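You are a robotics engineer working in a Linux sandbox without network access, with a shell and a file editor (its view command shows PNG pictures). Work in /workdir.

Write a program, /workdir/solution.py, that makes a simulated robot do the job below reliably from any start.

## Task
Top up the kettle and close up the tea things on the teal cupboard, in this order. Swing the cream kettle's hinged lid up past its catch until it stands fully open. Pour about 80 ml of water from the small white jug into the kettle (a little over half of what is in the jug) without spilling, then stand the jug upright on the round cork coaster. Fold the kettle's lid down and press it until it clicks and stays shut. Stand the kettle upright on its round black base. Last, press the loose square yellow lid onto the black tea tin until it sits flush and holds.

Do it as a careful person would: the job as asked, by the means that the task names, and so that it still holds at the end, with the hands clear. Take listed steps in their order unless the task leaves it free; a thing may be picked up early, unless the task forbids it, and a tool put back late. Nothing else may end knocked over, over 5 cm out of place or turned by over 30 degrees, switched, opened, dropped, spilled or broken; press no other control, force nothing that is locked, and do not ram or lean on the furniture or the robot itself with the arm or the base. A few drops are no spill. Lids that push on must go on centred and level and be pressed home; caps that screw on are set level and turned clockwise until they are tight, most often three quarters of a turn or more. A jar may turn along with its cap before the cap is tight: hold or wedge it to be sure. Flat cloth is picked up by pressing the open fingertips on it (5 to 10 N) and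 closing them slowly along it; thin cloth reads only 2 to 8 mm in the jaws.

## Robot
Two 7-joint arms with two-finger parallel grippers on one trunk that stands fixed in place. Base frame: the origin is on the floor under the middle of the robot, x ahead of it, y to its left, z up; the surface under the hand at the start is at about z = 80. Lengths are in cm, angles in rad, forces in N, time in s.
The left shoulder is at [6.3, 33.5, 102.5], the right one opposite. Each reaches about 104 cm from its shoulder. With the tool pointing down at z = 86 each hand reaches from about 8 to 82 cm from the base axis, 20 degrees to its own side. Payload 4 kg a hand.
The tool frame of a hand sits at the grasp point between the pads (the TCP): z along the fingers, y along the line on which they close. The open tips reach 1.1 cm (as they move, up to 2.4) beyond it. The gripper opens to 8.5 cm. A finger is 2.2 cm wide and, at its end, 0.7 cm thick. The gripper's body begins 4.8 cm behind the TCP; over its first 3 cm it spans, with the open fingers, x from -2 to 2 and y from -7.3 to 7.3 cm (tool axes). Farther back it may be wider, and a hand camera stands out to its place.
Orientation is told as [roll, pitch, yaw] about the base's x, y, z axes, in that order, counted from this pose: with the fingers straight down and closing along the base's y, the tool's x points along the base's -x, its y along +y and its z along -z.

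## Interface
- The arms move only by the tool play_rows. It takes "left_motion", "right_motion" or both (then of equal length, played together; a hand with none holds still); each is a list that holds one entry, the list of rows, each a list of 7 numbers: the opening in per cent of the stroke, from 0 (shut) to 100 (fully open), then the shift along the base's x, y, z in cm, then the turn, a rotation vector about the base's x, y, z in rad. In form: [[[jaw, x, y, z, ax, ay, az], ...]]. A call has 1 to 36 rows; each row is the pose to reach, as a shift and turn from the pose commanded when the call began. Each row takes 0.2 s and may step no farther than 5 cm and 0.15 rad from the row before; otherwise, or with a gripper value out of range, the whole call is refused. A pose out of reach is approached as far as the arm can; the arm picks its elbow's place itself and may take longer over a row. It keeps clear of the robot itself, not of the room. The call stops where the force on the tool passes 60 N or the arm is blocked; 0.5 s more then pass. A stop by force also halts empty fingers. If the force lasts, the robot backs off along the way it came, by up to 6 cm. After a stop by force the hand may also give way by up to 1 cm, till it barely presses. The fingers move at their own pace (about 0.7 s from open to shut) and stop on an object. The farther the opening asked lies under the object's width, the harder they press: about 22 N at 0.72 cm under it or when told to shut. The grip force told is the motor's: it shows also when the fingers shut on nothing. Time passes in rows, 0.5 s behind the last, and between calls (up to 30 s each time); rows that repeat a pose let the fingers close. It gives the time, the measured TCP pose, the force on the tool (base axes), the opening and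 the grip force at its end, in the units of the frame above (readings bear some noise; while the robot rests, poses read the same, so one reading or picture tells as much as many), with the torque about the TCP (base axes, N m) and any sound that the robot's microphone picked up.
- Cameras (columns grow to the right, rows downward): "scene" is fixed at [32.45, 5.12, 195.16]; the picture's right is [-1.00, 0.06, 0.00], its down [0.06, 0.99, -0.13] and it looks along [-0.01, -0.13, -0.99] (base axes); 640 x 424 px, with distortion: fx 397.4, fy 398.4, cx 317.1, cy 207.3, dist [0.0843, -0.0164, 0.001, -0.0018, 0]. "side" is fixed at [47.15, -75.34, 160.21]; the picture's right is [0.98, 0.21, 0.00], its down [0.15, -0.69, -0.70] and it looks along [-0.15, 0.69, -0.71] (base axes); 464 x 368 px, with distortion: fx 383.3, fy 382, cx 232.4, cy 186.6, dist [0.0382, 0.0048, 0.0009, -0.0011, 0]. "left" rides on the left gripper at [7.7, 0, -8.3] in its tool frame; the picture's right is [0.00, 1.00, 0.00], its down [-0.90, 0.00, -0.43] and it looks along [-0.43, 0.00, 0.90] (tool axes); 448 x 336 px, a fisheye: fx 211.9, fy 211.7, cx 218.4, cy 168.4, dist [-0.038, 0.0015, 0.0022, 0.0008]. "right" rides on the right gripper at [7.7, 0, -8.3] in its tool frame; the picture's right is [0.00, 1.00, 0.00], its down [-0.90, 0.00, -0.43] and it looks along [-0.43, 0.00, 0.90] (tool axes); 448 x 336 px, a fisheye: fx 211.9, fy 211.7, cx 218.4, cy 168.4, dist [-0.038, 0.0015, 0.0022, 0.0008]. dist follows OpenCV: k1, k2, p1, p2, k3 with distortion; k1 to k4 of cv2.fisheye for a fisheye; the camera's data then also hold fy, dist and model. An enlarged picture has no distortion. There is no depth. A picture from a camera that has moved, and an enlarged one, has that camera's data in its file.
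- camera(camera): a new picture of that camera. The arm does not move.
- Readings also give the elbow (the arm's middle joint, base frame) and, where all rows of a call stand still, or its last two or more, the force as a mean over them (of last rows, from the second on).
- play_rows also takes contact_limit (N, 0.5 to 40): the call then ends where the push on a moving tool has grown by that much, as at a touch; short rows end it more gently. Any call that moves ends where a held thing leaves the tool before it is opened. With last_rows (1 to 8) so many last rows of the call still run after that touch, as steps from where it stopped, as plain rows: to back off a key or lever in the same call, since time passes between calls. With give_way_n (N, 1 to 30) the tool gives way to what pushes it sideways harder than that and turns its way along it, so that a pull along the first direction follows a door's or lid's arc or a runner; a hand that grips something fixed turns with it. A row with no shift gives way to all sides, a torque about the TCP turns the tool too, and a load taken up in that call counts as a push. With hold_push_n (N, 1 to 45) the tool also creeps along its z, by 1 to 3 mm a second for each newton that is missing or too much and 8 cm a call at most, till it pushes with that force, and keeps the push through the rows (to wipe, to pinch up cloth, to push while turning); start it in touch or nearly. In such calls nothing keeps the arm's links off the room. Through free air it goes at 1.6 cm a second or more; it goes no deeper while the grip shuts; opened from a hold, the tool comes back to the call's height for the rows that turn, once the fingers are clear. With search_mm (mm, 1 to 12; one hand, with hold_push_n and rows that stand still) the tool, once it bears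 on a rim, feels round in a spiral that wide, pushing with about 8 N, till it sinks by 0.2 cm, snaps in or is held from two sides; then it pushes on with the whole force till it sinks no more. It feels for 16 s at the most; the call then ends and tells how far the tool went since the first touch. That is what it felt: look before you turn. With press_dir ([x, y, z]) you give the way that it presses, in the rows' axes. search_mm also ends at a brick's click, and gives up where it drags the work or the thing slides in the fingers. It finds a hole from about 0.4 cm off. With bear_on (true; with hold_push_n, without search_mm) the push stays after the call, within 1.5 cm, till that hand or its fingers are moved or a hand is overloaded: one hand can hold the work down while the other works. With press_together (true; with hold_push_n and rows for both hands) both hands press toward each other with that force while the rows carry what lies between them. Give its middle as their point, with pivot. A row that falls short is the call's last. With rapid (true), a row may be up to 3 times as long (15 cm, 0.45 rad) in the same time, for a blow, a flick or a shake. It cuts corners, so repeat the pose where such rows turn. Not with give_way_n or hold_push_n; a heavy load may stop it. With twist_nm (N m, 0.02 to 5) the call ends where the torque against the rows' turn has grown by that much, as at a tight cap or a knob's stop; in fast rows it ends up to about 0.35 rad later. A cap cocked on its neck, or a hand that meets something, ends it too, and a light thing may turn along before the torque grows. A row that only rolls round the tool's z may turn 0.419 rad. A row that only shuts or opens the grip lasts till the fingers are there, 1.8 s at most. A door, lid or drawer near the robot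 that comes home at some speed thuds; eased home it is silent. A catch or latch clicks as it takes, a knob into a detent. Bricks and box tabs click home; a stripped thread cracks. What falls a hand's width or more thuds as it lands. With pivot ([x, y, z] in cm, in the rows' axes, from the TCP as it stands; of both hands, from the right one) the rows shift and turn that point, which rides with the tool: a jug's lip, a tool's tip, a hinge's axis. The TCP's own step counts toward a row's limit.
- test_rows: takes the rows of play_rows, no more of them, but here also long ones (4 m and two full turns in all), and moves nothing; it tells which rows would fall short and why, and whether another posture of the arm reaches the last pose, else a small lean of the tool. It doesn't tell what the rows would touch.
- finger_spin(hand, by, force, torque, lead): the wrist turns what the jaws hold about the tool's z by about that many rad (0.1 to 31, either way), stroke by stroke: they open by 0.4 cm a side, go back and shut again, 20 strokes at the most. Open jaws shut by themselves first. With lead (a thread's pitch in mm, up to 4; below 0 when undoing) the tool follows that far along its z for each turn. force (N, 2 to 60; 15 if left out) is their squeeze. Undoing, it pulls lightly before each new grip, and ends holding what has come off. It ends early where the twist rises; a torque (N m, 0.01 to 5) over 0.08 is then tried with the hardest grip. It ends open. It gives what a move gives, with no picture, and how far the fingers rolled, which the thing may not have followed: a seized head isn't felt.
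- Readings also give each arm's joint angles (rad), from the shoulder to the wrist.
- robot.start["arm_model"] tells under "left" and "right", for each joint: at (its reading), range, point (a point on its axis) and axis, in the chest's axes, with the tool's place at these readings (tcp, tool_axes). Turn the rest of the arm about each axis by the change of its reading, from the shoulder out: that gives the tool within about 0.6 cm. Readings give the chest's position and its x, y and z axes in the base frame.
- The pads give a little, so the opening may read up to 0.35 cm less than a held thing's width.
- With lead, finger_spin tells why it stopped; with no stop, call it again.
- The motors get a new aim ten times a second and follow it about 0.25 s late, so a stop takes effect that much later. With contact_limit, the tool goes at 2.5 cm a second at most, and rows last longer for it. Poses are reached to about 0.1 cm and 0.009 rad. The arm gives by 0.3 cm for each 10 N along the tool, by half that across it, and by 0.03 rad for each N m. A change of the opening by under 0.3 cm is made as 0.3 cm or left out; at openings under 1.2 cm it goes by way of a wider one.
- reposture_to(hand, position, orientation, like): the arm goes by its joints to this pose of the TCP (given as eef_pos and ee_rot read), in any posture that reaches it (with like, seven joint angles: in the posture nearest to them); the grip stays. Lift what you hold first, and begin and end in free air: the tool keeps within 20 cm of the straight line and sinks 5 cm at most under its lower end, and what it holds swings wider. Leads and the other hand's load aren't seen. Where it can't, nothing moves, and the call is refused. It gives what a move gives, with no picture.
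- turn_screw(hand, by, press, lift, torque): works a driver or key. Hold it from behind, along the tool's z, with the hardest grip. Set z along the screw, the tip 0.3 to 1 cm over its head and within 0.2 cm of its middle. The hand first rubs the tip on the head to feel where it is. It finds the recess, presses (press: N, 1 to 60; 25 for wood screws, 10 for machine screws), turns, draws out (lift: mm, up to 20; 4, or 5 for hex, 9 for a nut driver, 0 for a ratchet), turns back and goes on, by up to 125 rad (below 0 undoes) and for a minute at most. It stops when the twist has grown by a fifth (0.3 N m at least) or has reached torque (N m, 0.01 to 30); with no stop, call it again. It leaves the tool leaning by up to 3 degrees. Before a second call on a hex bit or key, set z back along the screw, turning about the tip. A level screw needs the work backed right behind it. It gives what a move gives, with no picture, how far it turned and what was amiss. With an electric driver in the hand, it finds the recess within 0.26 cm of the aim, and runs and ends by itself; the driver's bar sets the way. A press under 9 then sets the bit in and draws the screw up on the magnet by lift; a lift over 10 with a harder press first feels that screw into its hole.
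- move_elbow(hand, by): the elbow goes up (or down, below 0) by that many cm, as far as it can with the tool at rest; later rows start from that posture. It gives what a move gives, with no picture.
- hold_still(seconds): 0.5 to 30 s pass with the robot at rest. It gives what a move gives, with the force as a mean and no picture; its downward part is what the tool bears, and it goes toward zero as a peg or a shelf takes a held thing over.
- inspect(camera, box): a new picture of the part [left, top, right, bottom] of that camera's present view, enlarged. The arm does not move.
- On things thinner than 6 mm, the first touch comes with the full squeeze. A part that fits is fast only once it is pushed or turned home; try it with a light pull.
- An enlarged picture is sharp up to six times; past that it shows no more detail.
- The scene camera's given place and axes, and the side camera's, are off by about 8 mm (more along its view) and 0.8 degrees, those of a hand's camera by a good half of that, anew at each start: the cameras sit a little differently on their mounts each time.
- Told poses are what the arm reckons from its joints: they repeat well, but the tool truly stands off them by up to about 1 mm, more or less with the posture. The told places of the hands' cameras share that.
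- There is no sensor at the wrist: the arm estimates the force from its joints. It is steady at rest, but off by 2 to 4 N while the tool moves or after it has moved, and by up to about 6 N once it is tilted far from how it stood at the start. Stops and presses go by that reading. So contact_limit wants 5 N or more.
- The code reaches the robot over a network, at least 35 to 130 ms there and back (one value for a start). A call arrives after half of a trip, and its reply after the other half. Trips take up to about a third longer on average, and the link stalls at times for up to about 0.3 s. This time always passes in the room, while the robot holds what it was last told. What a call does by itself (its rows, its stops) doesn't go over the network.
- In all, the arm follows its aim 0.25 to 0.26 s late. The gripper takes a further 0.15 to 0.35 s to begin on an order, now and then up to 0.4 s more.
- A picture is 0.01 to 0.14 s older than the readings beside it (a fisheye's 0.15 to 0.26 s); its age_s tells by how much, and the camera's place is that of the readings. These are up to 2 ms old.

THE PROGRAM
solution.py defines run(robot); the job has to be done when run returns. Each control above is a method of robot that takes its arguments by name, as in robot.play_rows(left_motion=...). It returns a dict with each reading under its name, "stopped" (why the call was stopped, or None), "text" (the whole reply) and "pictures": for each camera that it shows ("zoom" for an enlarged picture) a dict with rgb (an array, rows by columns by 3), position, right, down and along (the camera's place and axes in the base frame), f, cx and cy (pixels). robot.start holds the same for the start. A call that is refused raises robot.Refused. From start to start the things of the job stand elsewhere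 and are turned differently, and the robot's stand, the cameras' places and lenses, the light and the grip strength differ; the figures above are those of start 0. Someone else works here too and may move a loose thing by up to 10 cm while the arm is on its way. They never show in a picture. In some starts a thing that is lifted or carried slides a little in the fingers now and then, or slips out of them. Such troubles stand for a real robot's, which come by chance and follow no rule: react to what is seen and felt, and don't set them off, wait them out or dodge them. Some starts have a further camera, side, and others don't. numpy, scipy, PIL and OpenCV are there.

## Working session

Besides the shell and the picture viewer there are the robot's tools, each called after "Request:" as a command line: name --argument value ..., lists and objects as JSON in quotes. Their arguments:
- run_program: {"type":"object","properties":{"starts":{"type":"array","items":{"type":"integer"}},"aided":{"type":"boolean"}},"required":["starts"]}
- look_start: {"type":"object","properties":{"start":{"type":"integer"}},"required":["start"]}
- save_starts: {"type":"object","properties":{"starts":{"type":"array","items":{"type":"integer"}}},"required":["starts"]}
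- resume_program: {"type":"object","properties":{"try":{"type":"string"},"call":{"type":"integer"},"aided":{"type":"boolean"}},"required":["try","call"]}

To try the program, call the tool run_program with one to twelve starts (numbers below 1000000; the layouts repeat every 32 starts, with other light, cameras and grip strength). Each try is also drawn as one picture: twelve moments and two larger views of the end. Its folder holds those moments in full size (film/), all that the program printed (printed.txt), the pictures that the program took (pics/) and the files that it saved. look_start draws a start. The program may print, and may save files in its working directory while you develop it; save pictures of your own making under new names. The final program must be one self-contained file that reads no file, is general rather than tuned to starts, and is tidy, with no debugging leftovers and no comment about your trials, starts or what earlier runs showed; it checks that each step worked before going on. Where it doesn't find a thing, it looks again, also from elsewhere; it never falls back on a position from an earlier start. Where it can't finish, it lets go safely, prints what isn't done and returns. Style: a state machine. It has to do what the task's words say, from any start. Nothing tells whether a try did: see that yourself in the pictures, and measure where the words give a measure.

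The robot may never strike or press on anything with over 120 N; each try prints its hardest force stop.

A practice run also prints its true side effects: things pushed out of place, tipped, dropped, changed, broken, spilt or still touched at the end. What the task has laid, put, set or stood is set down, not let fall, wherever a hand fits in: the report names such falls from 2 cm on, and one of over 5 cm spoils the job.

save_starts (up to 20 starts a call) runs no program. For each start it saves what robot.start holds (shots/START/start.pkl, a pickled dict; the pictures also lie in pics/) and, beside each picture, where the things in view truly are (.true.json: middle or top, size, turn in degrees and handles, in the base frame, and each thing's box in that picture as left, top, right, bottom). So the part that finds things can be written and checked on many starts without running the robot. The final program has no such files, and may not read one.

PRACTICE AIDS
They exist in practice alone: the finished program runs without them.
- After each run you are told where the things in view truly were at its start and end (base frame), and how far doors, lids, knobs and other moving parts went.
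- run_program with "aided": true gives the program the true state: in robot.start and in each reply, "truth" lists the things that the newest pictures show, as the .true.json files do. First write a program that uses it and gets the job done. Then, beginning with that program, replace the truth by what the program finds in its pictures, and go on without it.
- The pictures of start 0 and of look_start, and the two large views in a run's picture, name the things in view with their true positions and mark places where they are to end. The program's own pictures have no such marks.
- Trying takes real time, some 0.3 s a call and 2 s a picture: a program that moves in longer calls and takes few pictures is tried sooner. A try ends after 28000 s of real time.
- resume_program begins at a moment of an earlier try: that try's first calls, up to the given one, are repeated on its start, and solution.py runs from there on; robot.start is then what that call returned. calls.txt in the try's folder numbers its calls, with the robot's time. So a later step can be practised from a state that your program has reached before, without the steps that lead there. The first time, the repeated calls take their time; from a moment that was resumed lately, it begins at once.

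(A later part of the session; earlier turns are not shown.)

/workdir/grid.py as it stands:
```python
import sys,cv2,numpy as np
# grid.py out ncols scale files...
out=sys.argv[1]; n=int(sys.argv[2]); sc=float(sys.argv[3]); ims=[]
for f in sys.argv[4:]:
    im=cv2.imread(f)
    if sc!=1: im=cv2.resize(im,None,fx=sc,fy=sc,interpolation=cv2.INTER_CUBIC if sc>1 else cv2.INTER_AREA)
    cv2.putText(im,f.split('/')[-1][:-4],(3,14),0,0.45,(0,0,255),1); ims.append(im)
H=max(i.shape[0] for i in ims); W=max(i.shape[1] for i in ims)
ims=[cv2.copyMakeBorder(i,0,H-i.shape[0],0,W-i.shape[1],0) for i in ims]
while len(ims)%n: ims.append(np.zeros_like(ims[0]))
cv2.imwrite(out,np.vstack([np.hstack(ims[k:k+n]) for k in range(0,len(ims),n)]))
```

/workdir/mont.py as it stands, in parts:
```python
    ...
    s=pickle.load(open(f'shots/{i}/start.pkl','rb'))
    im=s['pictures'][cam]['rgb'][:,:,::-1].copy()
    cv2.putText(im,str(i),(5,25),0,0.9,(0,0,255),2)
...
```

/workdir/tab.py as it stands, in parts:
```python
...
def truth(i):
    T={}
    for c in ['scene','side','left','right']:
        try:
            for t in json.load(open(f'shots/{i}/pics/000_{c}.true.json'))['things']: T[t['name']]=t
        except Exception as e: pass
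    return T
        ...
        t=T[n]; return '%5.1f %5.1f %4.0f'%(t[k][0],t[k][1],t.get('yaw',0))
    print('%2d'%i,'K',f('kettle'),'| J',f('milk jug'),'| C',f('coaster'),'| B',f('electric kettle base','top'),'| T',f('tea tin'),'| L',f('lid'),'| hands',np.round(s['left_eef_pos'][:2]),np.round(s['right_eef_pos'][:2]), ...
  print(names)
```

View /workdir/v/a.png

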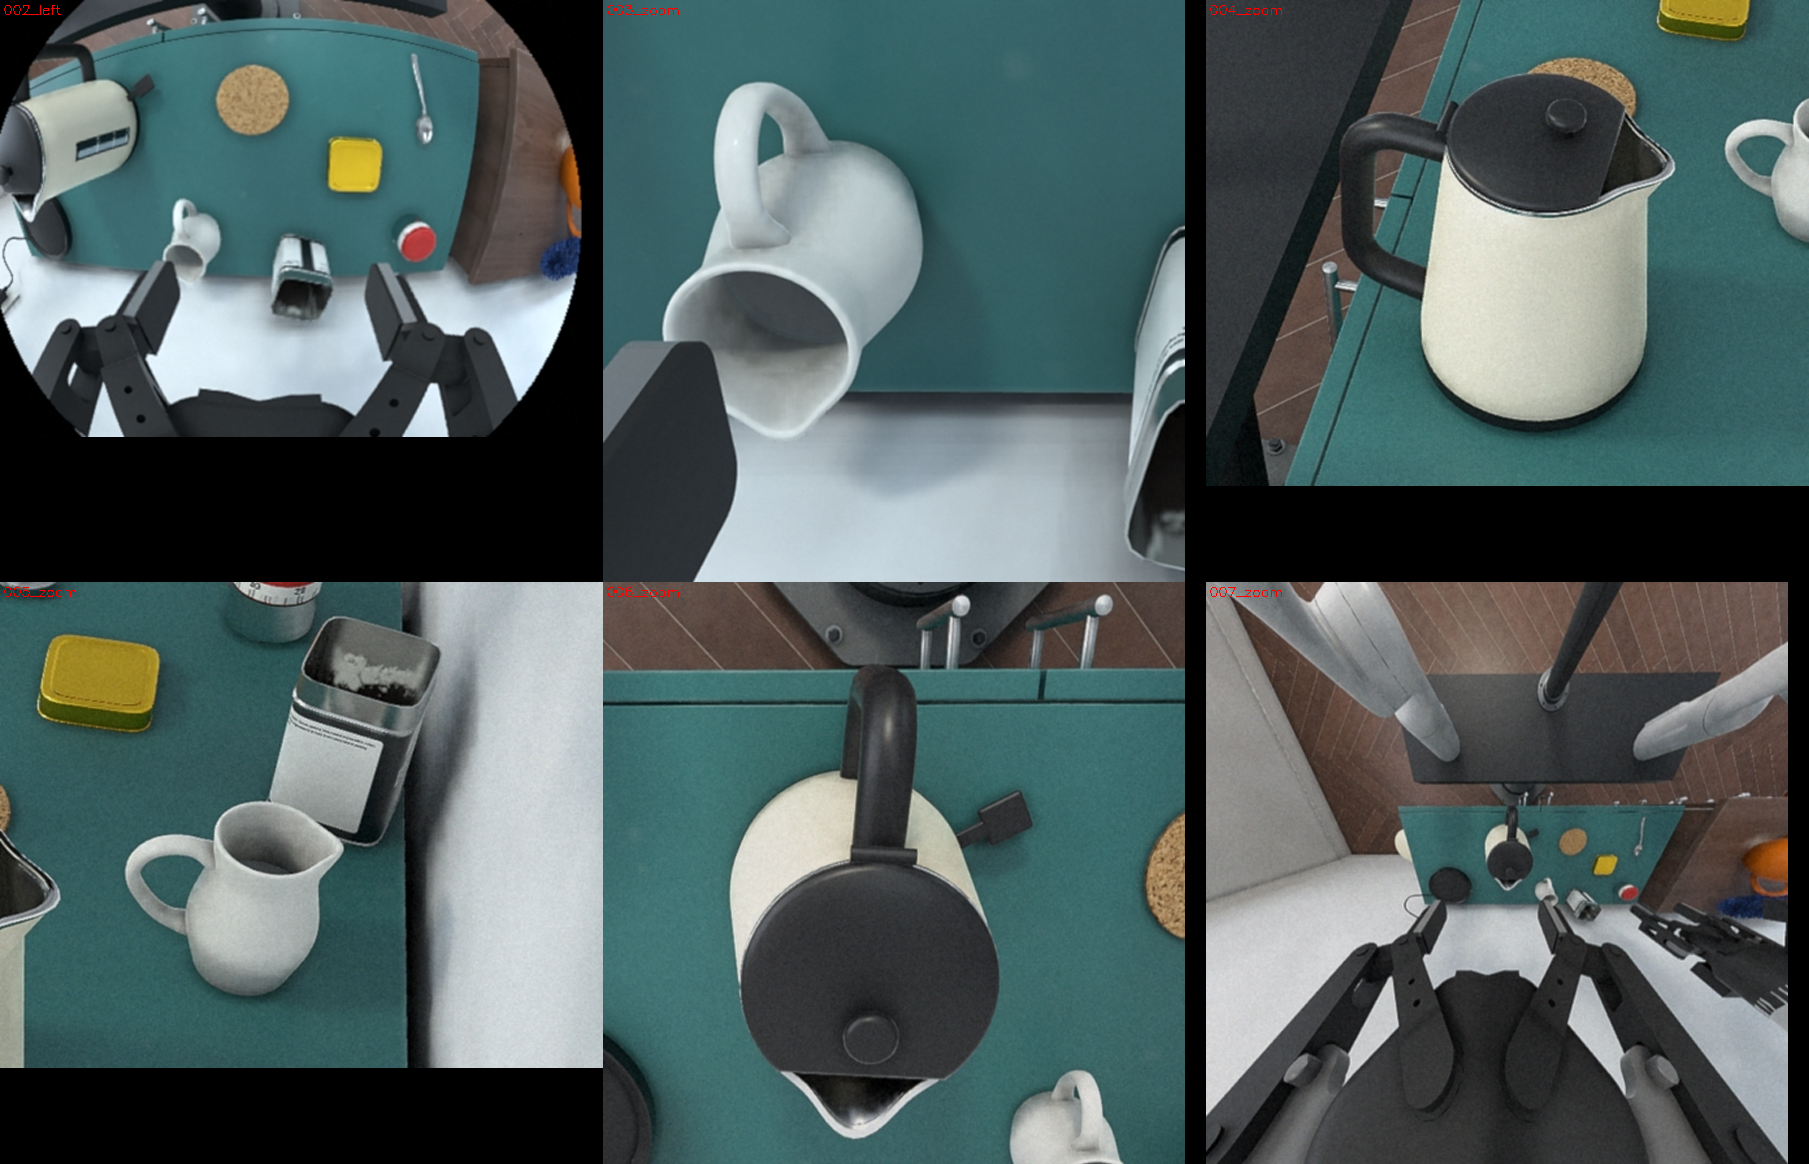

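```bash
mkdir -p /workdir/dev; cd /workdir; cat > dev/lib.py <<'E'
import numpy as np, time, pickle, cv2, os
from scipy.spatial.transform import Rotation as Rot
np.set_printoptions(precision=3,suppress=True,linewidth=200)
R0=np.diag([-1.,1.,-1.])
def rv(v): return Rot.from_rotvec(np.asarray(v,float)).as_matrix()
def logr(R): return Rot.from_matrix(R).as_rotvec()
def Rz(a): return rv([0,0,a])
def Ry(a): return rv([0,a,0])
def Rx(a): return rv([a,0,0])
def A(*a): return np.array(a,float)
def unit(v): return np.asarray(v,float)/np.linalg.norm(v)
D=np.deg2rad
CAM_P=A(7.7,0,-8.3)
class Cam:
    def __init__(s,p):
        s.p=np.array(p['position'],float); s.R=np.array([p['right'],p['down'],p['along']],float).T
        u,_,vt=np.linalg.svd(s.R); s.R=u@vt
        s.f=np.array([p['f'],p.get('fy',p['f'])]); s.c=np.array([p['cx'],p['cy']]); s.dist=p.get('dist'); s.model=p.get('model'); s.rgb=p.get('rgb')
    def proj(s,X):
        q=(np.asarray(X,float)-s.p)@s.R
        if s.model=='fisheye':
            r=np.hypot(q[...,0],q[...,1])+1e-12; t=np.arctan2(r,q[...,2]); k=s.dist; t2=t*t
            n=q[...,:2]*(t*(1+t2*(k[0]+t2*(k[1]+t2*(k[2]+t2*k[3]))))/r)[...,None]
        else:
            n=q[...,:2]/q[...,2:]
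            if s.dist is not None:
                k=s.dist; x,y=n[...,0],n[...,1]; r2=x*x+y*y; g=1+r2*(k[0]+r2*(k[1]+r2*k[4]))
                n=np.stack([x*g+2*k[2]*x*y+k[3]*(r2+2*x*x),y*g+k[2]*(r2+2*y*y)+2*k[3]*x*y],-1)
        return n*s.f+s.c
    def ray(s,uv):
        n=(np.asarray(uv,float)-s.c)/s.f
        if s.model=='fisheye':
            d=np.linalg.norm(n,axis=-1)+1e-12; t=d.copy(); k=s.dist
            for _ in range(10):
                t2=t*t; t=d/(1+t2*(k[0]+t2*(k[1]+t2*(k[2]+t2*k[3]))))
            q=np.concatenate([n*(np.sin(t)/d)[...,None],np.cos(t)[...,None]],-1)
        else:
            if s.dist is not None:
                n=cv2.undistortPoints(n.reshape(-1,1,2),np.eye(3),np.array(s.dist)).reshape(n.shape)
            q=np.concatenate([n,np.ones(n.shape[:-1]+(1,))],-1); q/=np.linalg.norm(q,axis=-1,keepdims=True)
        return q@s.R.T
    def hit(s,uv,z):
        d=s.ray(uv); return s.p+d*((z-s.p[2])/d[...,2])[...,None]
class Bot:
    def __init__(s,robot):
        s.r=robot; s.last=dict(robot.start); s.truth={}; s.take(robot.start); s.n=0
        s.cmd={h:s.pose(h) for h in('left','right')}; s.jaw={h:min(100,s.last[h+'_finger_gap']/0.085) for h in s.cmd}
        s.lens={}; s.log=[]
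        for h in s.cmd:
            if h in robot.start.get('pictures',{}): s.lens[h]=robot.start['pictures'][h]
    def take(s,r):
        s.last.update(r)
        for t in r.get('truth') or []: s.truth[t['name']]=t
        return r
    def pose(s,h): return np.array(s.last[h+'_eef_pos']),Rot.from_euler('xyz',s.last[h+'_ee_rot']).as_matrix()@R0
    def path(s,h,way,speed=20,wspeed=0.7,jaw=None,settle=0,say=False,**kw):
        if jaw is not None: s.jaw[h]=jaw
        P=[]; p,R=s.cmd[h]
        for p1,R1 in way:
            p1=np.array(p1,float); w=logr(R1@R.T)
            n=max(1,int(np.ceil(max(np.linalg.norm(p1-p)/min(4.9,speed*.2),np.linalg.norm(w)/min(.147,wspeed*.2))-1e-6)))
            P+=[(p+(p1-p)*k/n,rv(w*k/n)@R) for k in range(1,n+1)]; p,R=p1,R1
        P+=[P[-1]]*settle
        while P:
            p0,Rr=s.cmd[h]; n=min(len(P),36)
            for k in range(n):
                if np.linalg.norm(logr(P[k][1]@Rr.T))>3.0: n=k; break
            rows=[[float(s.jaw[h]),*map(float,p-p0),*map(float,logr(R@Rr.T))] for p,R in P[:n]]
            r=s.take(s.r.play_rows(**{h+'_motion':[rows]},**kw))
            s.cmd[h]=P[n-1]; P=P[n:]
            extra=[l for l in r['text'].split('\n') if not l.startswith(('left_','right_','chest','time_s'))]
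            if extra: print('   note:',extra)
            if r['stopped'] or np.linalg.norm(s.pose(h)[0]-s.cmd[h][0])>1.0 or 'hold_push_n' in kw or 'give_way_n' in kw:
                print('   stop',r['stopped'],'at',s.pose(h)[0],'aim',s.cmd[h][0]); s.cmd[h]=s.pose(h); break
        if say: s.say(h)
        return r
    def go(s,h,p=None,R=None,**kw):
        return s.path(h,[(s.cmd[h][0] if p is None else p,s.cmd[h][1] if R is None else R)],**kw)
    def by(s,h,d,**kw): return s.go(h,s.cmd[h][0]+np.array(d,float),**kw)
    def grip(s,h,jaw,**kw): return s.go(h,jaw=jaw,**kw)
    def repost(s,h,p,R,like=None):
        kw={} if like is None else {'like':[float(a) for a in like]}
        r=s.take(s.r.reposture_to(hand=h,position=[float(a) for a in p],orientation=[float(a) for a in Rot.from_matrix(R@R0).as_euler('xyz')],**kw)); s.cmd[h]=(np.array(p,float),R); return r
    def hold(s,t=0.5): return s.take(s.r.hold_still(seconds=t))
    def say(s,h,tag=''):
        L=s.last; print(tag,h,'t',L['time_s'],'p',L[h+'_eef_pos'],'r',L[h+'_ee_rot'],'F',L[h+'_wrist_force'],'M',L[h+'_moment'],'gap',L[h+'_finger_gap'],'gf',L[h+'_gripper_force'],'q',L[h+'_joint angles'],flush=True)
    def keep(s,name,pic,tag):
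        s.log.append(dict(cam=name,pic=pic,tag=tag,pose={h:s.pose(h) for h in s.cmd},gap={h:s.last[h+'_finger_gap'] for h in s.cmd},truth=dict(s.truth)))
        pickle.dump(s.log[-1],open(f'pic{len(s.log)-1:03d}_{tag}.pkl','wb'))
    def cam(s,name,tag=''):
        p=s.take(s.r.camera(camera=name))['pictures'][name]; s.keep(name,p,tag); s.lens[name]=p; return Cam(p)
    def insp(s,name,box,tag=''):
        p=s.take(s.r.inspect(camera=name,box=[int(round(b)) for b in box]))['pictures']['zoom']; s.keep(name,p,tag); return Cam(p)
    def now(s,name):
        if name not in s.lens: s.cam(name)
        c=Cam(s.lens[name])
        if name in s.cmd:
            p,R=s.pose(name); a=unit([-.43,0,.9]); c.p=p+R@CAM_P; c.R=R@np.array([[0,1,0],np.cross(a,[0,1,0]),a]).T
        return c
    def zoom(s,name,X,rad,tag=''):
        c=s.now(name); X=np.array(X,float); d=unit(X-c.p); u=unit(np.cross(d,c.R[:,1])); v=np.cross(d,u)
        a=np.linspace(0,2*np.pi,16)[:,None]; uv=c.proj(X+rad*(np.cos(a)*u+np.sin(a)*v)); H,W=c.rgb.shape[:2]
        lo=np.clip(uv.min(0),0,[W-8,H-8]); hi=np.clip(uv.max(0),lo+8,[W,H])
        return s.insp(name,[*lo,*hi],tag)
def view(X,R,dist,off=0.0):
    """TCP position that puts X at dist in front of the hand camera, off rad from its axis away from the fingers"""
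    t=0.445-off; a=A(-np.sin(t),0,np.cos(t)); return np.array(X,float)-R@(CAM_P+a*dist)
def down(yaw=0,lean=0,az=0):
    """tool turned by yaw, its wrist leaning by lean toward azimuth az"""
    return rv(lean*A(-np.sin(az),np.cos(az),0))@Rz(yaw)@R0
E
cat > solution.py <<'E'
import sys; sys.path.insert(0,'/workdir/dev')
from lib import *
def run(robot):
    b=Bot(robot); T=b.truth
    C=A(*T['coaster']['centre'][:2],80.6)
    b.go('right',A(30,-45,122))
    b.insp('left',[90,180,170,290],'finger'); b.insp('left',[265,180,345,290],'finger')
    for yaw,lean,az,dist,off in [(0,0,0,22,.1),(0,0,0,40,.2),(-1.5,0,0,22,.1),(-1.5,.4,2.0,24,.3),(0,.4,1.57,24,.3),(0.0,.35,3.14,24,.3),(1.5,0,0,22,.1),(1.5,.4,1,24,.3),(3.0,0,0,22,.1)]:
        R=down(yaw,lean,az); p=view(C,R,dist,off)
        print(robot.test_rows(left_motion=[[[100,*map(float,p-b.cmd['left'][0]),*map(float,logr(R@b.cmd['left'][1].T))]]])['text'])
        b.go('left',p,R,settle=2,say=True); b.zoom('left',C,6.5,'coaster')
    b.cam('scene')
E
```

```text
(no output)
```

Request:
run_program --starts '[25]' --aided true

```text
start 25: the program ran to its end; ended at 29 s after 31 calls; force stops 0; side effects: none; picture: runs/004_start25/film.png
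truly, at the start (base frame, cm): kettle lid middle [54.3, -8.5, 99.9], turned to -0.0 degrees (shut 0.0, open 82.0); milk jug middle [33.2, 10.4, 85.0], turned 173.0 degrees; kettle middle [57.1, -8.5, 89.8], turned 2.0 degrees; coaster middle [31.5, 25.4, 80.3], turned -30.0 degrees; electric kettle base top [52.0, -34.6, 81.7], turned 63.0 degrees; tea tin middle [62.4, 18.4, 85.6], turned -108.0 degrees; lid middle [46.0, 27.0, 80.9], turned 0.0 degrees
truly, at the end (base frame, cm): kettle lid middle [54.3, -8.5, 99.9], turned to -0.0 degrees (shut 0.0, open 82.0); milk jug middle [33.2, 10.4, 85.0], turned 173.0 degrees; kettle middle [57.1, -8.5, 89.8], turned 2.0 degrees; coaster middle [31.5, 25.4, 80.3], turned -30.0 degrees; electric kettle base top [52.0, -34.6, 81.7], turned 63.0 degrees; tea tin middle [62.4, 18.4, 85.6], turned -108.0 degrees; teaspoon middle [35.0, 37.0, 80.7], turned 10.0 degrees; lid middle [46.0, 27.0, 80.9], turned 0.0 degrees; dial middle [57.0, 38.0, 84.8], turned to 0.0 degrees (shut 0.0, open 355.0); kitchen timer middle [57.0, 38.0, 81.7], turned -90.0 degrees; kettle plug middle [66.8, -46.0, 98.0], turned -90.0 degrees
truly, parts that move: kettle lid turns from 0 (shut) to 82 (open) degrees: -0 at the start, -0 to -0 on the way, -0 at the end; dial turns from 0 (shut) to 355 (open) degrees: 0 at the start, 0 to 0 on the way, 0 at the end
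nts allow a turn about the tool's z of: [6.283, -0.175]"]
every row is in reach
   note: ["left joints allow a turn about the tool's z of: [0.175, -5.934]"]
 left t 5.6 p [31.74, 25.4, 93.05] r [-0.002, 0.0, 0.002] F [-1.8, 1.1, -0.2] M [-0.09, -0.27, 0.18] gap 8.51 gf 0.0 q [0.276, 0.072, -0.005, 2.208, -0.002, 0.862, 2.859]
every row is in reach
   note: ["left joints allow a turn about the tool's z of: [0.175, -6.109]"]
 left t 7.9 p [29.45, 25.37, 111.11] r [-0.002, 0.0, 0.002] F [-1.9, -0.6, -0.2] M [0.06, -0.21, 0.04] gap 8.51 gf 0.1 q [0.286, -0.161, -0.017, 1.792, -0.003, 1.508, 2.836]
every row is in reach
   note: ["left joints allow a turn about the tool's z of: [0.349, -6.283]"]
 left t 12.1 p [31.54, 25.15, 93.0] r [0.002, 0.002, -1.499] F [-0.8, -0.3, 0.9] M [0.02, -0.26, 0.08] gap 8.51 gf 0.1 q [2.388, -1.009, 1.154, 2.239, 0.89, 1.511, 3.056]
every row is in reach
   note: ["left joints allow a turn about the tool's z of: [0.349, -6.283]"]
 left t 14.0 p [29.17, 26.93, 96.39] r [0.15, -0.372, -1.527] F [-1.9, 0.2, 0.4] M [0.15, -0.25, 0.23] gap 8.51 gf 0.1 q [2.142, -1.314, 0.623, 2.391, 0.857, 1.587, 2.979]
every row is in reach
   note: ["left joints allow a turn about the tool's z of: [1.396, -6.283]"]
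 left t 17.6 p [35.76, 31.41, 94.85] r [-0.403, -0.003, 0.002] F [-2.6, -2.3, 0.3] M [0.39, -0.35, 0.39] gap 8.51 gf 0.1 q [1.925, -1.264, 1.08, 2.122, 0.843, 1.443, 2.084]
every row is in reach
   note: ["left joints allow a turn about the tool's z of: [2.094, -6.283]"]
 left t 19.7 p [30.14, 25.4, 96.61] r [0.002, -0.349, -0.003] F [-2.2, 2.3, -0.8] M [-0.26, -0.4, -0.09] gap 8.51 gf 0.0 q [2.032, -0.641, 0.845, 2.436, 0.873, 1.204, 1.522]
every row is in reach
   note: ["left joints allow a turn about the tool's z of: [3.316, -4.363]"]
 left t 23.1 p [31.53, 25.65, 93.04] r [0.002, -0.004, 1.496] F [-1.8, 1.5, 0.8] M [-0.16, -0.22, 0.18] gap 8.51 gf 0.0 q [2.11, -0.361, 1.571, 2.243, 0.452, 0.953, 0.831]
every row is in reach
   note: ["left joints allow a turn about the tool's z of: [2.793, -5.061]"]
 left t 25.0 p [34.93, 34.43, 93.4] r [0.195, 0.346, 1.533] F [-1.6, -0.6, -0.1] M [0.19, -0.22, 0.27] gap 8.51 gf 0.0 q [1.888, -0.815, 1.646, 1.988, 0.461, 1.257, 1.194]
every row is in reach
   note: ["left joints allow a turn about the tool's z of: [4.887, -2.793]"]
 left t 28.9 p [31.27, 25.38, 93.04] r [-0.002, -0.004, 3.0] F [-0.1, 0.1, -0.2] M [0.08, 0.14, 0.21] gap 8.51 gf 0.0 q [2.267, -0.099, 1.963, 2.244, 0.122, 0.864, -0.239]
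```

View /workdir/runs/004_start25/film.png

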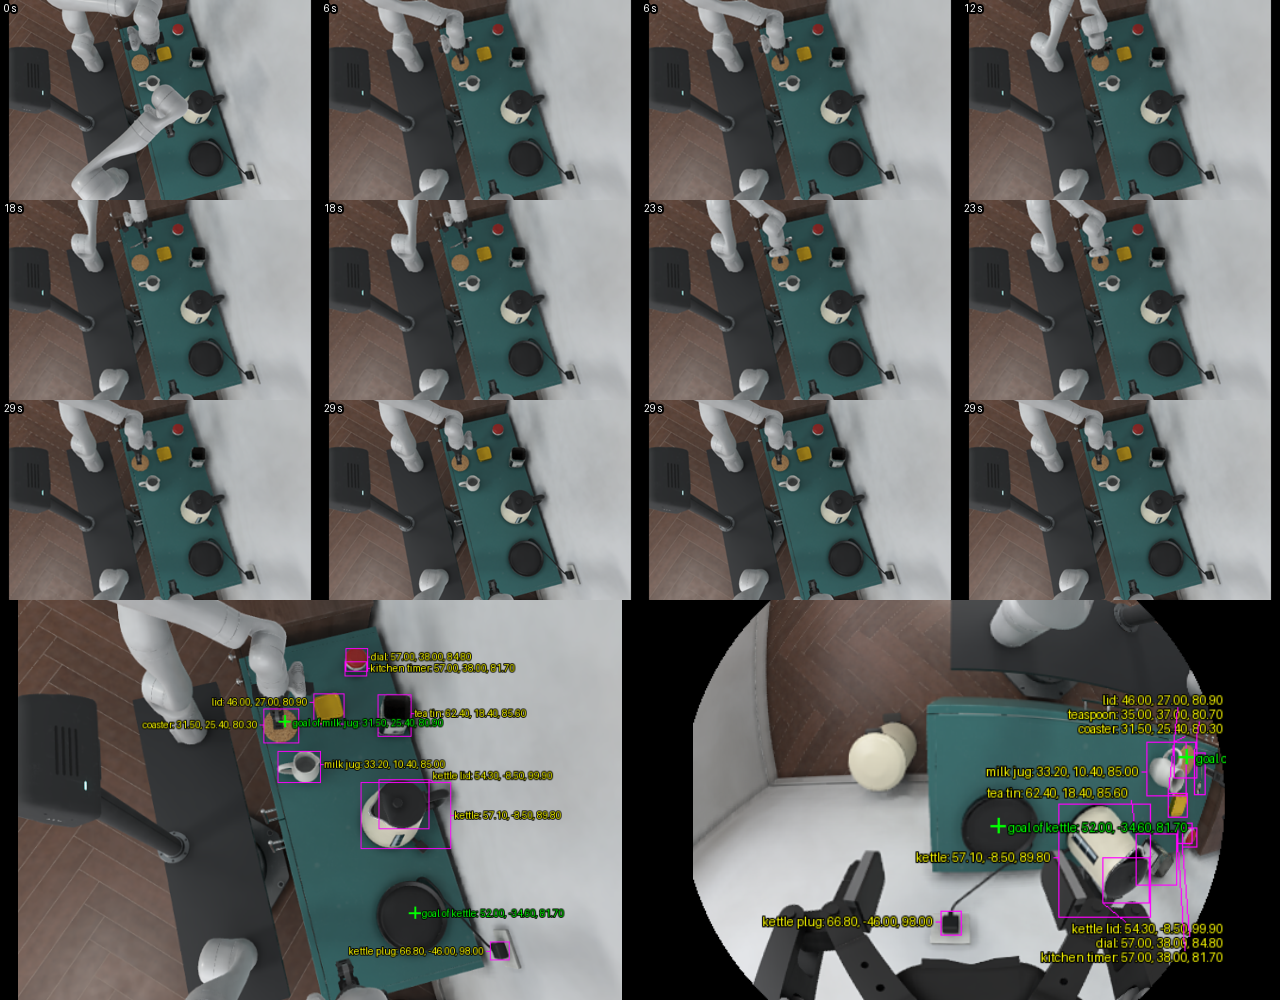

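```bash
cd /workdir; python3 grid.py v/a.png 4 1 runs/004_start25/pics/*zoom.png; head -8 runs/004_start25/printed.txt
```

```text
   note: ["right joints allow a turn about the tool's z of: [6.283, -0.175]"]
every row is in reach
   note: ["left joints allow a turn about the tool's z of: [0.175, -5.934]"]
 left t 5.6 p [31.74, 25.4, 93.05] r [-0.002, 0.0, 0.002] F [-1.8, 1.1, -0.2] M [-0.09, -0.27, 0.18] gap 8.51 gf 0.0 q [0.276, 0.072, -0.005, 2.208, -0.002, 0.862, 2.859]
every row is in reach
   note: ["left joints allow a turn about the tool's z of: [0.175, -6.109]"]
 left t 7.9 p [29.45, 25.37, 111.11] r [-0.002, 0.0, 0.002] F [-1.9, -0.6, -0.2] M [0.06, -0.21, 0.04] gap 8.51 gf 0.1 q [0.286, -0.161, -0.017, 1.792, -0.003, 1.508, 2.836]
every row is in reach
```

View /workdir/v/a.png

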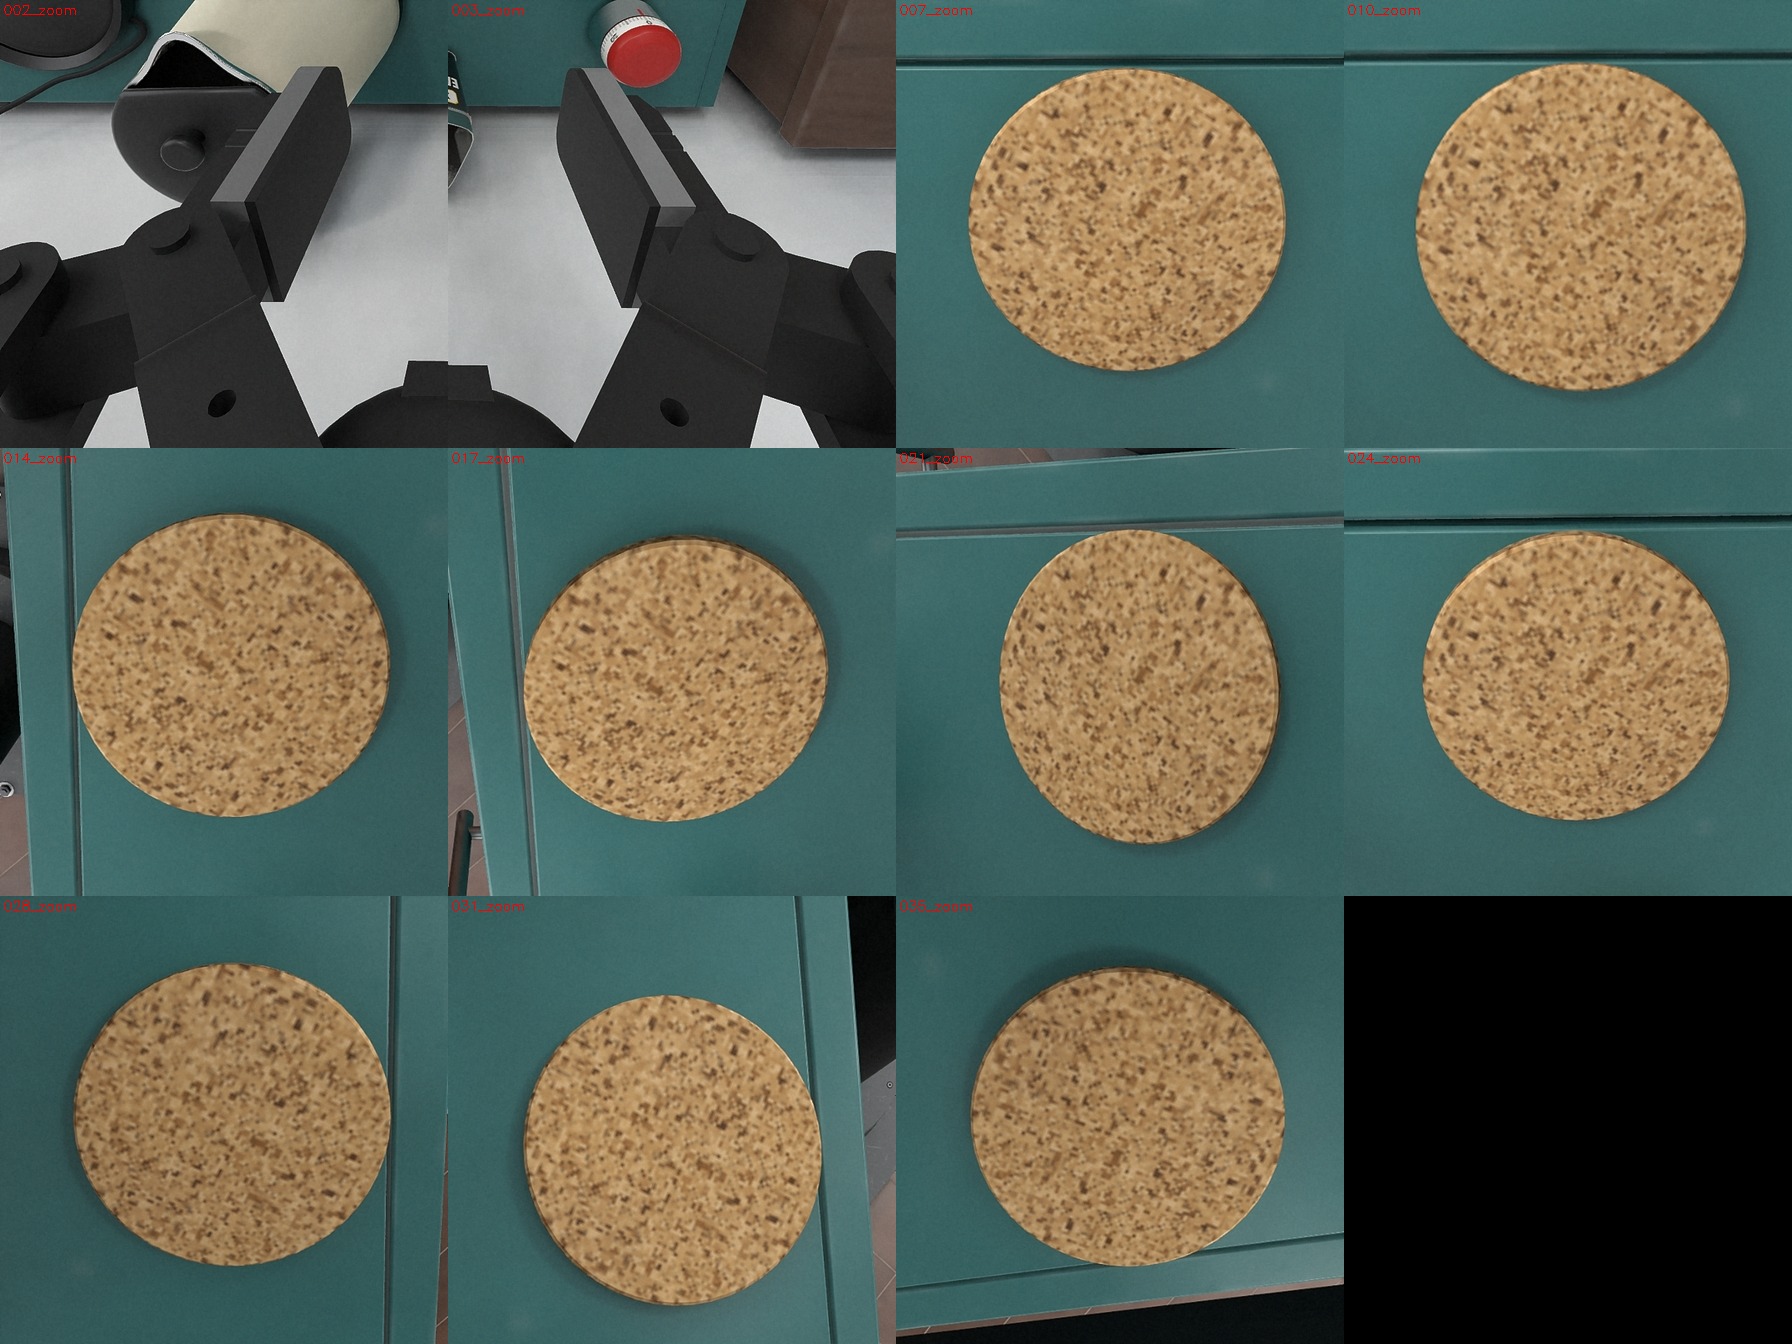

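```bash
cd /workdir; cat > dev/cal.py <<'E'
import sys,glob; sys.path.insert(0,'/workdir/dev')
from lib import *
from scipy.optimize import least_squares
def load(run,tag=''): return [pickle.load(open(f,'rb')) for f in sorted(glob.glob(f'/workdir/runs/{run}/pic[0-9]*{tag}*.pkl'))]
def corr(L,x):
    c=Cam(L['pic']); c.p=c.p+c.R@x[:3]; c.R=c.R@rv(x[3:6]); return c
def rect(c,C,half,res,z):
    g=np.arange(-half,half+1e-6,res); X,Y=np.meshgrid(C[0]+g,C[1]+g); P=np.stack([X,Y,np.full_like(X,z)],-1)
    uv=c.proj(P).astype(np.float32); return cv2.remap(c.rgb,uv[...,0],uv[...,1],cv2.INTER_CUBIC),P
def calibrate(Ls,C,verbose=True):
    x=np.zeros(6)
    for it in range(3):
        ims=[rect(corr(L,x),C,6,.04,80.6) for L in Ls]; G=[cv2.GaussianBlur(cv2.cvtColor(i,cv2.COLOR_RGB2GRAY).astype(np.float32),(0,0),1) for i,_ in ims]
        obs=[]; pts=[(150+a,150+b) for a in(-55,0,55) for b in (-55,0,55)]; m=40 if it==0 else 10; w=22
        for k,g in enumerate(G):
            uv=[]
            for (u,v) in pts:
                s=cv2.matchTemplate(g[v-w-m:v+w+m+1,u-w-m:u+w+m+1],G[0][v-w:v+w+1,u-w:u+w+1],cv2.TM_CCOEFF_NORMED)
                j,i=np.unravel_index(s[1:-1,1:-1].argmax(),(2*m-1,2*m-1)); j+=1;i+=1
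                dx=.5*(s[j,i-1]-s[j,i+1])/(s[j,i-1]+s[j,i+1]-2*s[j,i]); dy=.5*(s[j-1,i]-s[j+1,i])/(s[j-1,i]+s[j+1,i]-2*s[j,i])
                uv.append(corr(Ls[k],x).proj(ims[k][1][v,u]+.04*A(i-m+dx,j-m+dy,0)))
            obs.append(np.array(uv))
        def res(x):
            P=np.array([corr(L,x).hit(o,80.6)[:,:2] for L,o in zip(Ls,obs)]); return (P-P.mean(0)).ravel()
        o=least_squares(res,x,loss='soft_l1',f_scale=.1); x=o.x
    r=o.fun.reshape(len(Ls),-1,2)
    if verbose: print('t',x[:3],'deg',np.rad2deg(x[3:]),'rms',r.std()); print(r.mean(1).T)
    return x
if __name__=='__main__':
    Ls=load(sys.argv[1],'coaster'); C=Ls[0]['truth']['coaster']['centre']
    x=calibrate(Ls,C)
    for sub in ([0,1,2,3,4],[4,5,6,7,8],[0,1,6,8],[0,1,6]): calibrate([Ls[i] for i in sub],C)
    for L in Ls:
        im,P=rect(corr(L,x),C,6,.04,80.6); m=(im[...,0].astype(int)>im[...,1]); print(P[m].mean(0)-C,np.sqrt(m.sum()*.0016/np.pi))
    for L in Ls[:3]:
        c=Cam(L['pic']); p,R=L['pose']['left']; print(R.T@(c.p-p),(R.T@c.R).ravel())
    np.save(f'runs/{sys.argv[1]}/x.npy',x)
E
python3 dev/cal.py 004_start25
```

```text
t [ 0.111  0.018 -0.693] deg [ 0.05  -0.616 -0.12 ] rms 0.02907149667635741
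[[ 0.031 -0.001 -0.008 -0.011 -0.031  0.054 -0.012 -0.032  0.01 ]
 [ 0.     0.     0.042 -0.014 -0.059  0.042  0.018 -0.037  0.008]]
t [ 0.167  0.034 -0.684] deg [ 0.054 -0.78   0.27 ] rms 0.021303612611785303
[[ 0.032 -0.    -0.014  0.015 -0.032]
 [ 0.01  -0.     0.031 -0.027 -0.014]]
t [ 0.264  0.087 -0.555] deg [ 0.288 -0.989 -0.218] rms 0.033520712875435885
[[-0.031  0.052 -0.019 -0.021  0.019]
 [-0.059  0.041  0.019 -0.021  0.019]]
t [-0.382 -0.013 -0.661] deg [-0.056  1.143 -5.386] rms 0.008547454506855092
[[ 0.008 -0.    -0.016  0.007]
 [-0.007  0.    -0.001  0.008]]
t [ 0.048 -0.049 -0.714] deg [-0.053 -0.438 -0.663] rms 0.0011478107437491237
[[ 0. -0. -0.]
 [-0.  0.  0.]]
[-0.154  0.079  0.3  ] 4.979208814167476
[-0.179  0.079  0.3  ] 4.990141252521057
[-0.15   0.169  0.3  ] 4.978748512700963
[-0.186  0.173  0.3  ] 4.99162090896648
[-0.199  0.093  0.3  ] 4.982378624291065
[-0.183  0.121  0.3  ] 5.000693347368592
[-0.157  0.045  0.3  ] 4.976548706940644
[-0.146  0.067  0.3  ] 4.973887177049969
[-0.08   0.076  0.3  ] 4.982378624291065
[ 7.77   0.049 -8.48 ] [ 0.    -0.903 -0.429  1.    -0.001  0.002 -0.002 -0.429  0.903]
[ 7.76   0.039 -8.47 ] [-0.001 -0.903 -0.429  1.    -0.001  0.001 -0.002 -0.429  0.903]
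[ 7.763 -0.068 -8.455] [-0.001 -0.903 -0.431  1.    -0.    -0.     0.    -0.431  0.903]
```

```bash
cd /workdir; cat > solution.py <<'E'
import sys; sys.path.insert(0,'/workdir/dev')
from lib import *
def run(robot):
    b=Bot(robot); T=b.truth
    C=A(*T['coaster']['centre'][:2],80.6)
    def axis(n,d):
        t=T[n]; y=D(t['yaw']); return A(t['centre'][0]-d*np.cos(y),t['centre'][1]-d*np.sin(y),t['centre'][2])
    J=A(*T['milk jug']['centre']); K=A(*T['kettle']['centre']); B=A(*T['electric kettle base']['top']); Tn=A(*T['tea tin']['centre']); L=A(*T['lid']['centre'])
    def shot(h,X,yaw,lean,az,dist,off,rad,tag):
        R=down(yaw,lean,az); p=view(X,R,dist,off); print(tag,p)
        b.go(h,A(*b.cmd[h][0][:2],max(b.cmd[h][0][2],108)))
        b.path(h,[(A(p[0],p[1],max(p[2],108)),R),(p,R)],settle=2,say=True); b.zoom(h,X,rad,tag)
    b.go('right',A(30,-45,122),settle=2)
    b.insp('right',[90,180,170,290],'finger'); b.insp('right',[265,180,345,290],'finger')
    shot('left',J+A(0,0,3),0,0,0,24,.44,6.5,'jug')
    shot('left',J,0,.35,3.14,26,.2,7.5,'jug')
    shot('left',J,1.57,.75,1.57,27,.44,7.5,'jug')
    shot('left',J,1.57,1.1,1.57,29,.44,7.5,'jug')
    b.zoom('left',K,14,'kettle')
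    shot('left',J+A(0,0,3),1.57,.3,1.57,24,.44,6.5,'jug')
    shot('left',J+A(0,0,3),3.14,.3,0,24,.44,6.5,'jug')
    shot('left',L,0,0,0,22,.2,6.5,'lid')
    shot('left',L,0,.7,3.14,24,.2,6.5,'lid')
    shot('left',Tn+A(0,0,5.6),0,0,0,22,.2,6.5,'tin')
    shot('left',Tn,0,.7,3.14,28,.2,8.5,'tin')
    shot('left',A(54.3,-8.5,100),0,0,0,24,.3,9,'kettle')
    b.zoom('left',K+A(0,0,8),13,'kettle')
    b.go('left',A(36,10,118),down(0))
    shot('right',B,0,0,0,30,.3,10.5,'base')
    shot('right',B,0,.7,3.14,30,.2,10.5,'base')
    shot('right',A(54.3,-8.5,100),-1.57,.9,-1.7,26,.44,9,'kettle')
    b.zoom('right',K+A(0,0,2),14,'kettle'); b.zoom('right',A(52.7,-8.5,101.5),3,'kettle')
    shot('right',K,-1.57,1.15,-1.7,36,.44,14,'kettle')
    R=down(-1.57,1.57,-1.57); b.go('right',A(40,-25,125),R,settle=2); b.zoom('right',A(34,10,134),24,'hand');b.zoom('right',A(33,10,126),12,'hand')
    b.go('left',R=down(1.57),settle=2); b.zoom('right',A(34,10,134),24,'hand');b.zoom('right',A(36,10,126),12,'hand')
    b.grip('left',0,settle=2); b.zoom('right',A(36,10,126),12,'hand')
E
```

```text
(no output)
```

Request:
run_program --starts '[25]' --aided true

```text
start 25: the program ran to its end; ended at 85 s after 62 calls; force stops 0; side effects: none; picture: runs/005_start25/film.png
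truly, at the start (base frame, cm): kettle lid middle [54.3, -8.5, 99.9], turned to -0.0 degrees (shut 0.0, open 82.0); milk jug middle [33.2, 10.4, 85.0], turned 173.0 degrees; kettle middle [57.1, -8.5, 89.8], turned 2.0 degrees; coaster middle [31.5, 25.4, 80.3], turned -30.0 degrees; electric kettle base top [52.0, -34.6, 81.7], turned 63.0 degrees; tea tin middle [62.4, 18.4, 85.6], turned -108.0 degrees; lid middle [46.0, 27.0, 80.9], turned 0.0 degrees
truly, at the end (base frame, cm): kettle lid middle [54.3, -8.5, 99.9], turned to -0.0 degrees (shut 0.0, open 82.0); milk jug middle [33.2, 10.4, 85.0], turned 173.0 degrees; kettle middle [57.1, -8.5, 89.8], turned 2.0 degrees; coaster middle [31.5, 25.4, 80.3], turned -30.0 degrees; electric kettle base top [52.0, -34.6, 81.7], turned 63.0 degrees; tea tin middle [62.4, 18.4, 85.6], turned -108.0 degrees; lid middle [46.0, 27.0, 80.9], turned 0.0 degrees; kettle plug middle [66.8, -46.0, 98.0], turned -90.0 degrees
truly, parts that move: kettle lid turns from 0 (shut) to 82 (open) degrees: -0 at the start, -0 to -0 on the way, -0 at the end; dial turns from 0 (shut) to 355 (open) degrees: 0 at the start, 0 to 0 on the way, 0 at the end; kettle switch turns from 0 (shut) to 14 (open) degrees: 0 at the start, 0 to 0 on the way, 0 at the end
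 joints allow a turn about the tool's z of: [1.222, -5.411]"]
   note: ['left hand out of reach, approached as far as the arm can: row 7 (row 7: joint 6 at its end (1 is at the shoulder); short by 2.1 cm and 0.052 rad)', "left joints allow a turn about the tool's z of: [0.524, -5.411]"]
   stop None at [ 57.3   -3.27 113.92] aim [ 58.532  -8.5   115.448]
 left t 54.8 p [57.3, -3.27, 113.92] r [0.005, -0.113, -0.004] F [-1.5, 1.7, -2.0] M [-0.27, -0.22, 0.01] gap 8.51 gf 0.0 q [0.627, 0.955, -0.969, 0.073, 1.014, 2.059, 2.491]
   note: ["left joints allow a turn about the tool's z of: [1.222, -5.411]"]
base [ 55.365 -34.6   103.085]
   note: ["right joints allow a turn about the tool's z of: [6.283, -0.175]"]
   note: ["right joints allow a turn about the tool's z of: [6.109, -0.698]"]
 right t 61.9 p [55.36, -34.6, 103.1] r [0.0, -0.002, -0.002] F [0.7, 1.0, -0.2] M [-0.08, 0.07, 0.02] gap 8.51 gf 0.1 q [2.438, -0.717, 1.892, 1.342, 0.674, 1.539, 2.663]
base [ 38.921 -34.578  97.885]
   note: ["right joints allow a turn about the tool's z of: [6.109, -0.524]"]
   note: ['right hand out of reach, approached as far as the arm can: row 8 (row 8: joint 4 at its end (1 is at the shoulder); short by 2.1 cm and 0.0 rad)', "right joints allow a turn about the tool's z of: [6.283, -1.396]"]
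   stop None at [ 38.9  -34.55  99.97] aim [ 38.921 -34.578  97.885]
 right t 65.7 p [38.9, -34.55, 99.97] r [-0.003, -0.7, 0.002] F [0.0, 2.1, -0.8] M [-0.29, 0.02, -0.22] gap 8.51 gf 0.0 q [1.185, -0.545, 0.756, 2.531, 1.194, 0.654, 1.892]
kettle [ 52.886 -27.002 105.123]
   note: ["right joints allow a turn about the tool's z of: [6.283, -1.396]"]
   note: ["right joints allow a turn about the tool's z of: [5.236, -2.443]"]
 right t 71.3 p [52.94, -27.03, 105.16] r [0.157, 0.888, -1.499] F [-0.9, 1.2, 1.8] M [-0.32, 0.11, 0.09] gap 8.51 gf 0.0 q [2.011, -0.86, 1.81, 1.611, -0.066, 1.098, 1.585]
kettle [ 54.417 -36.719  94.309]
   note: ["right joints allow a turn about the tool's z of: [5.236, -2.443]"]
   note: ["right joints allow a turn about the tool's z of: [5.585, -2.094]"]
 right t 74.8 p [54.44, -36.73, 94.32] r [0.283, 1.133, -1.396] F [-1.3, 1.2, 1.6] M [-0.38, 0.18, 0.04] gap 8.51 gf 0.0 q [1.916, -1.274, 1.899, 1.499, 0.01, 1.176, 1.855]
   note: ["right joints allow a turn about the tool's z of: [5.236, -3.316]"]
   note: ["left joints allow a turn about the tool's z of: [2.793, -3.84]"]
   note: ["left joints allow a turn about the tool's z of: [2.793, -3.84]"]
```

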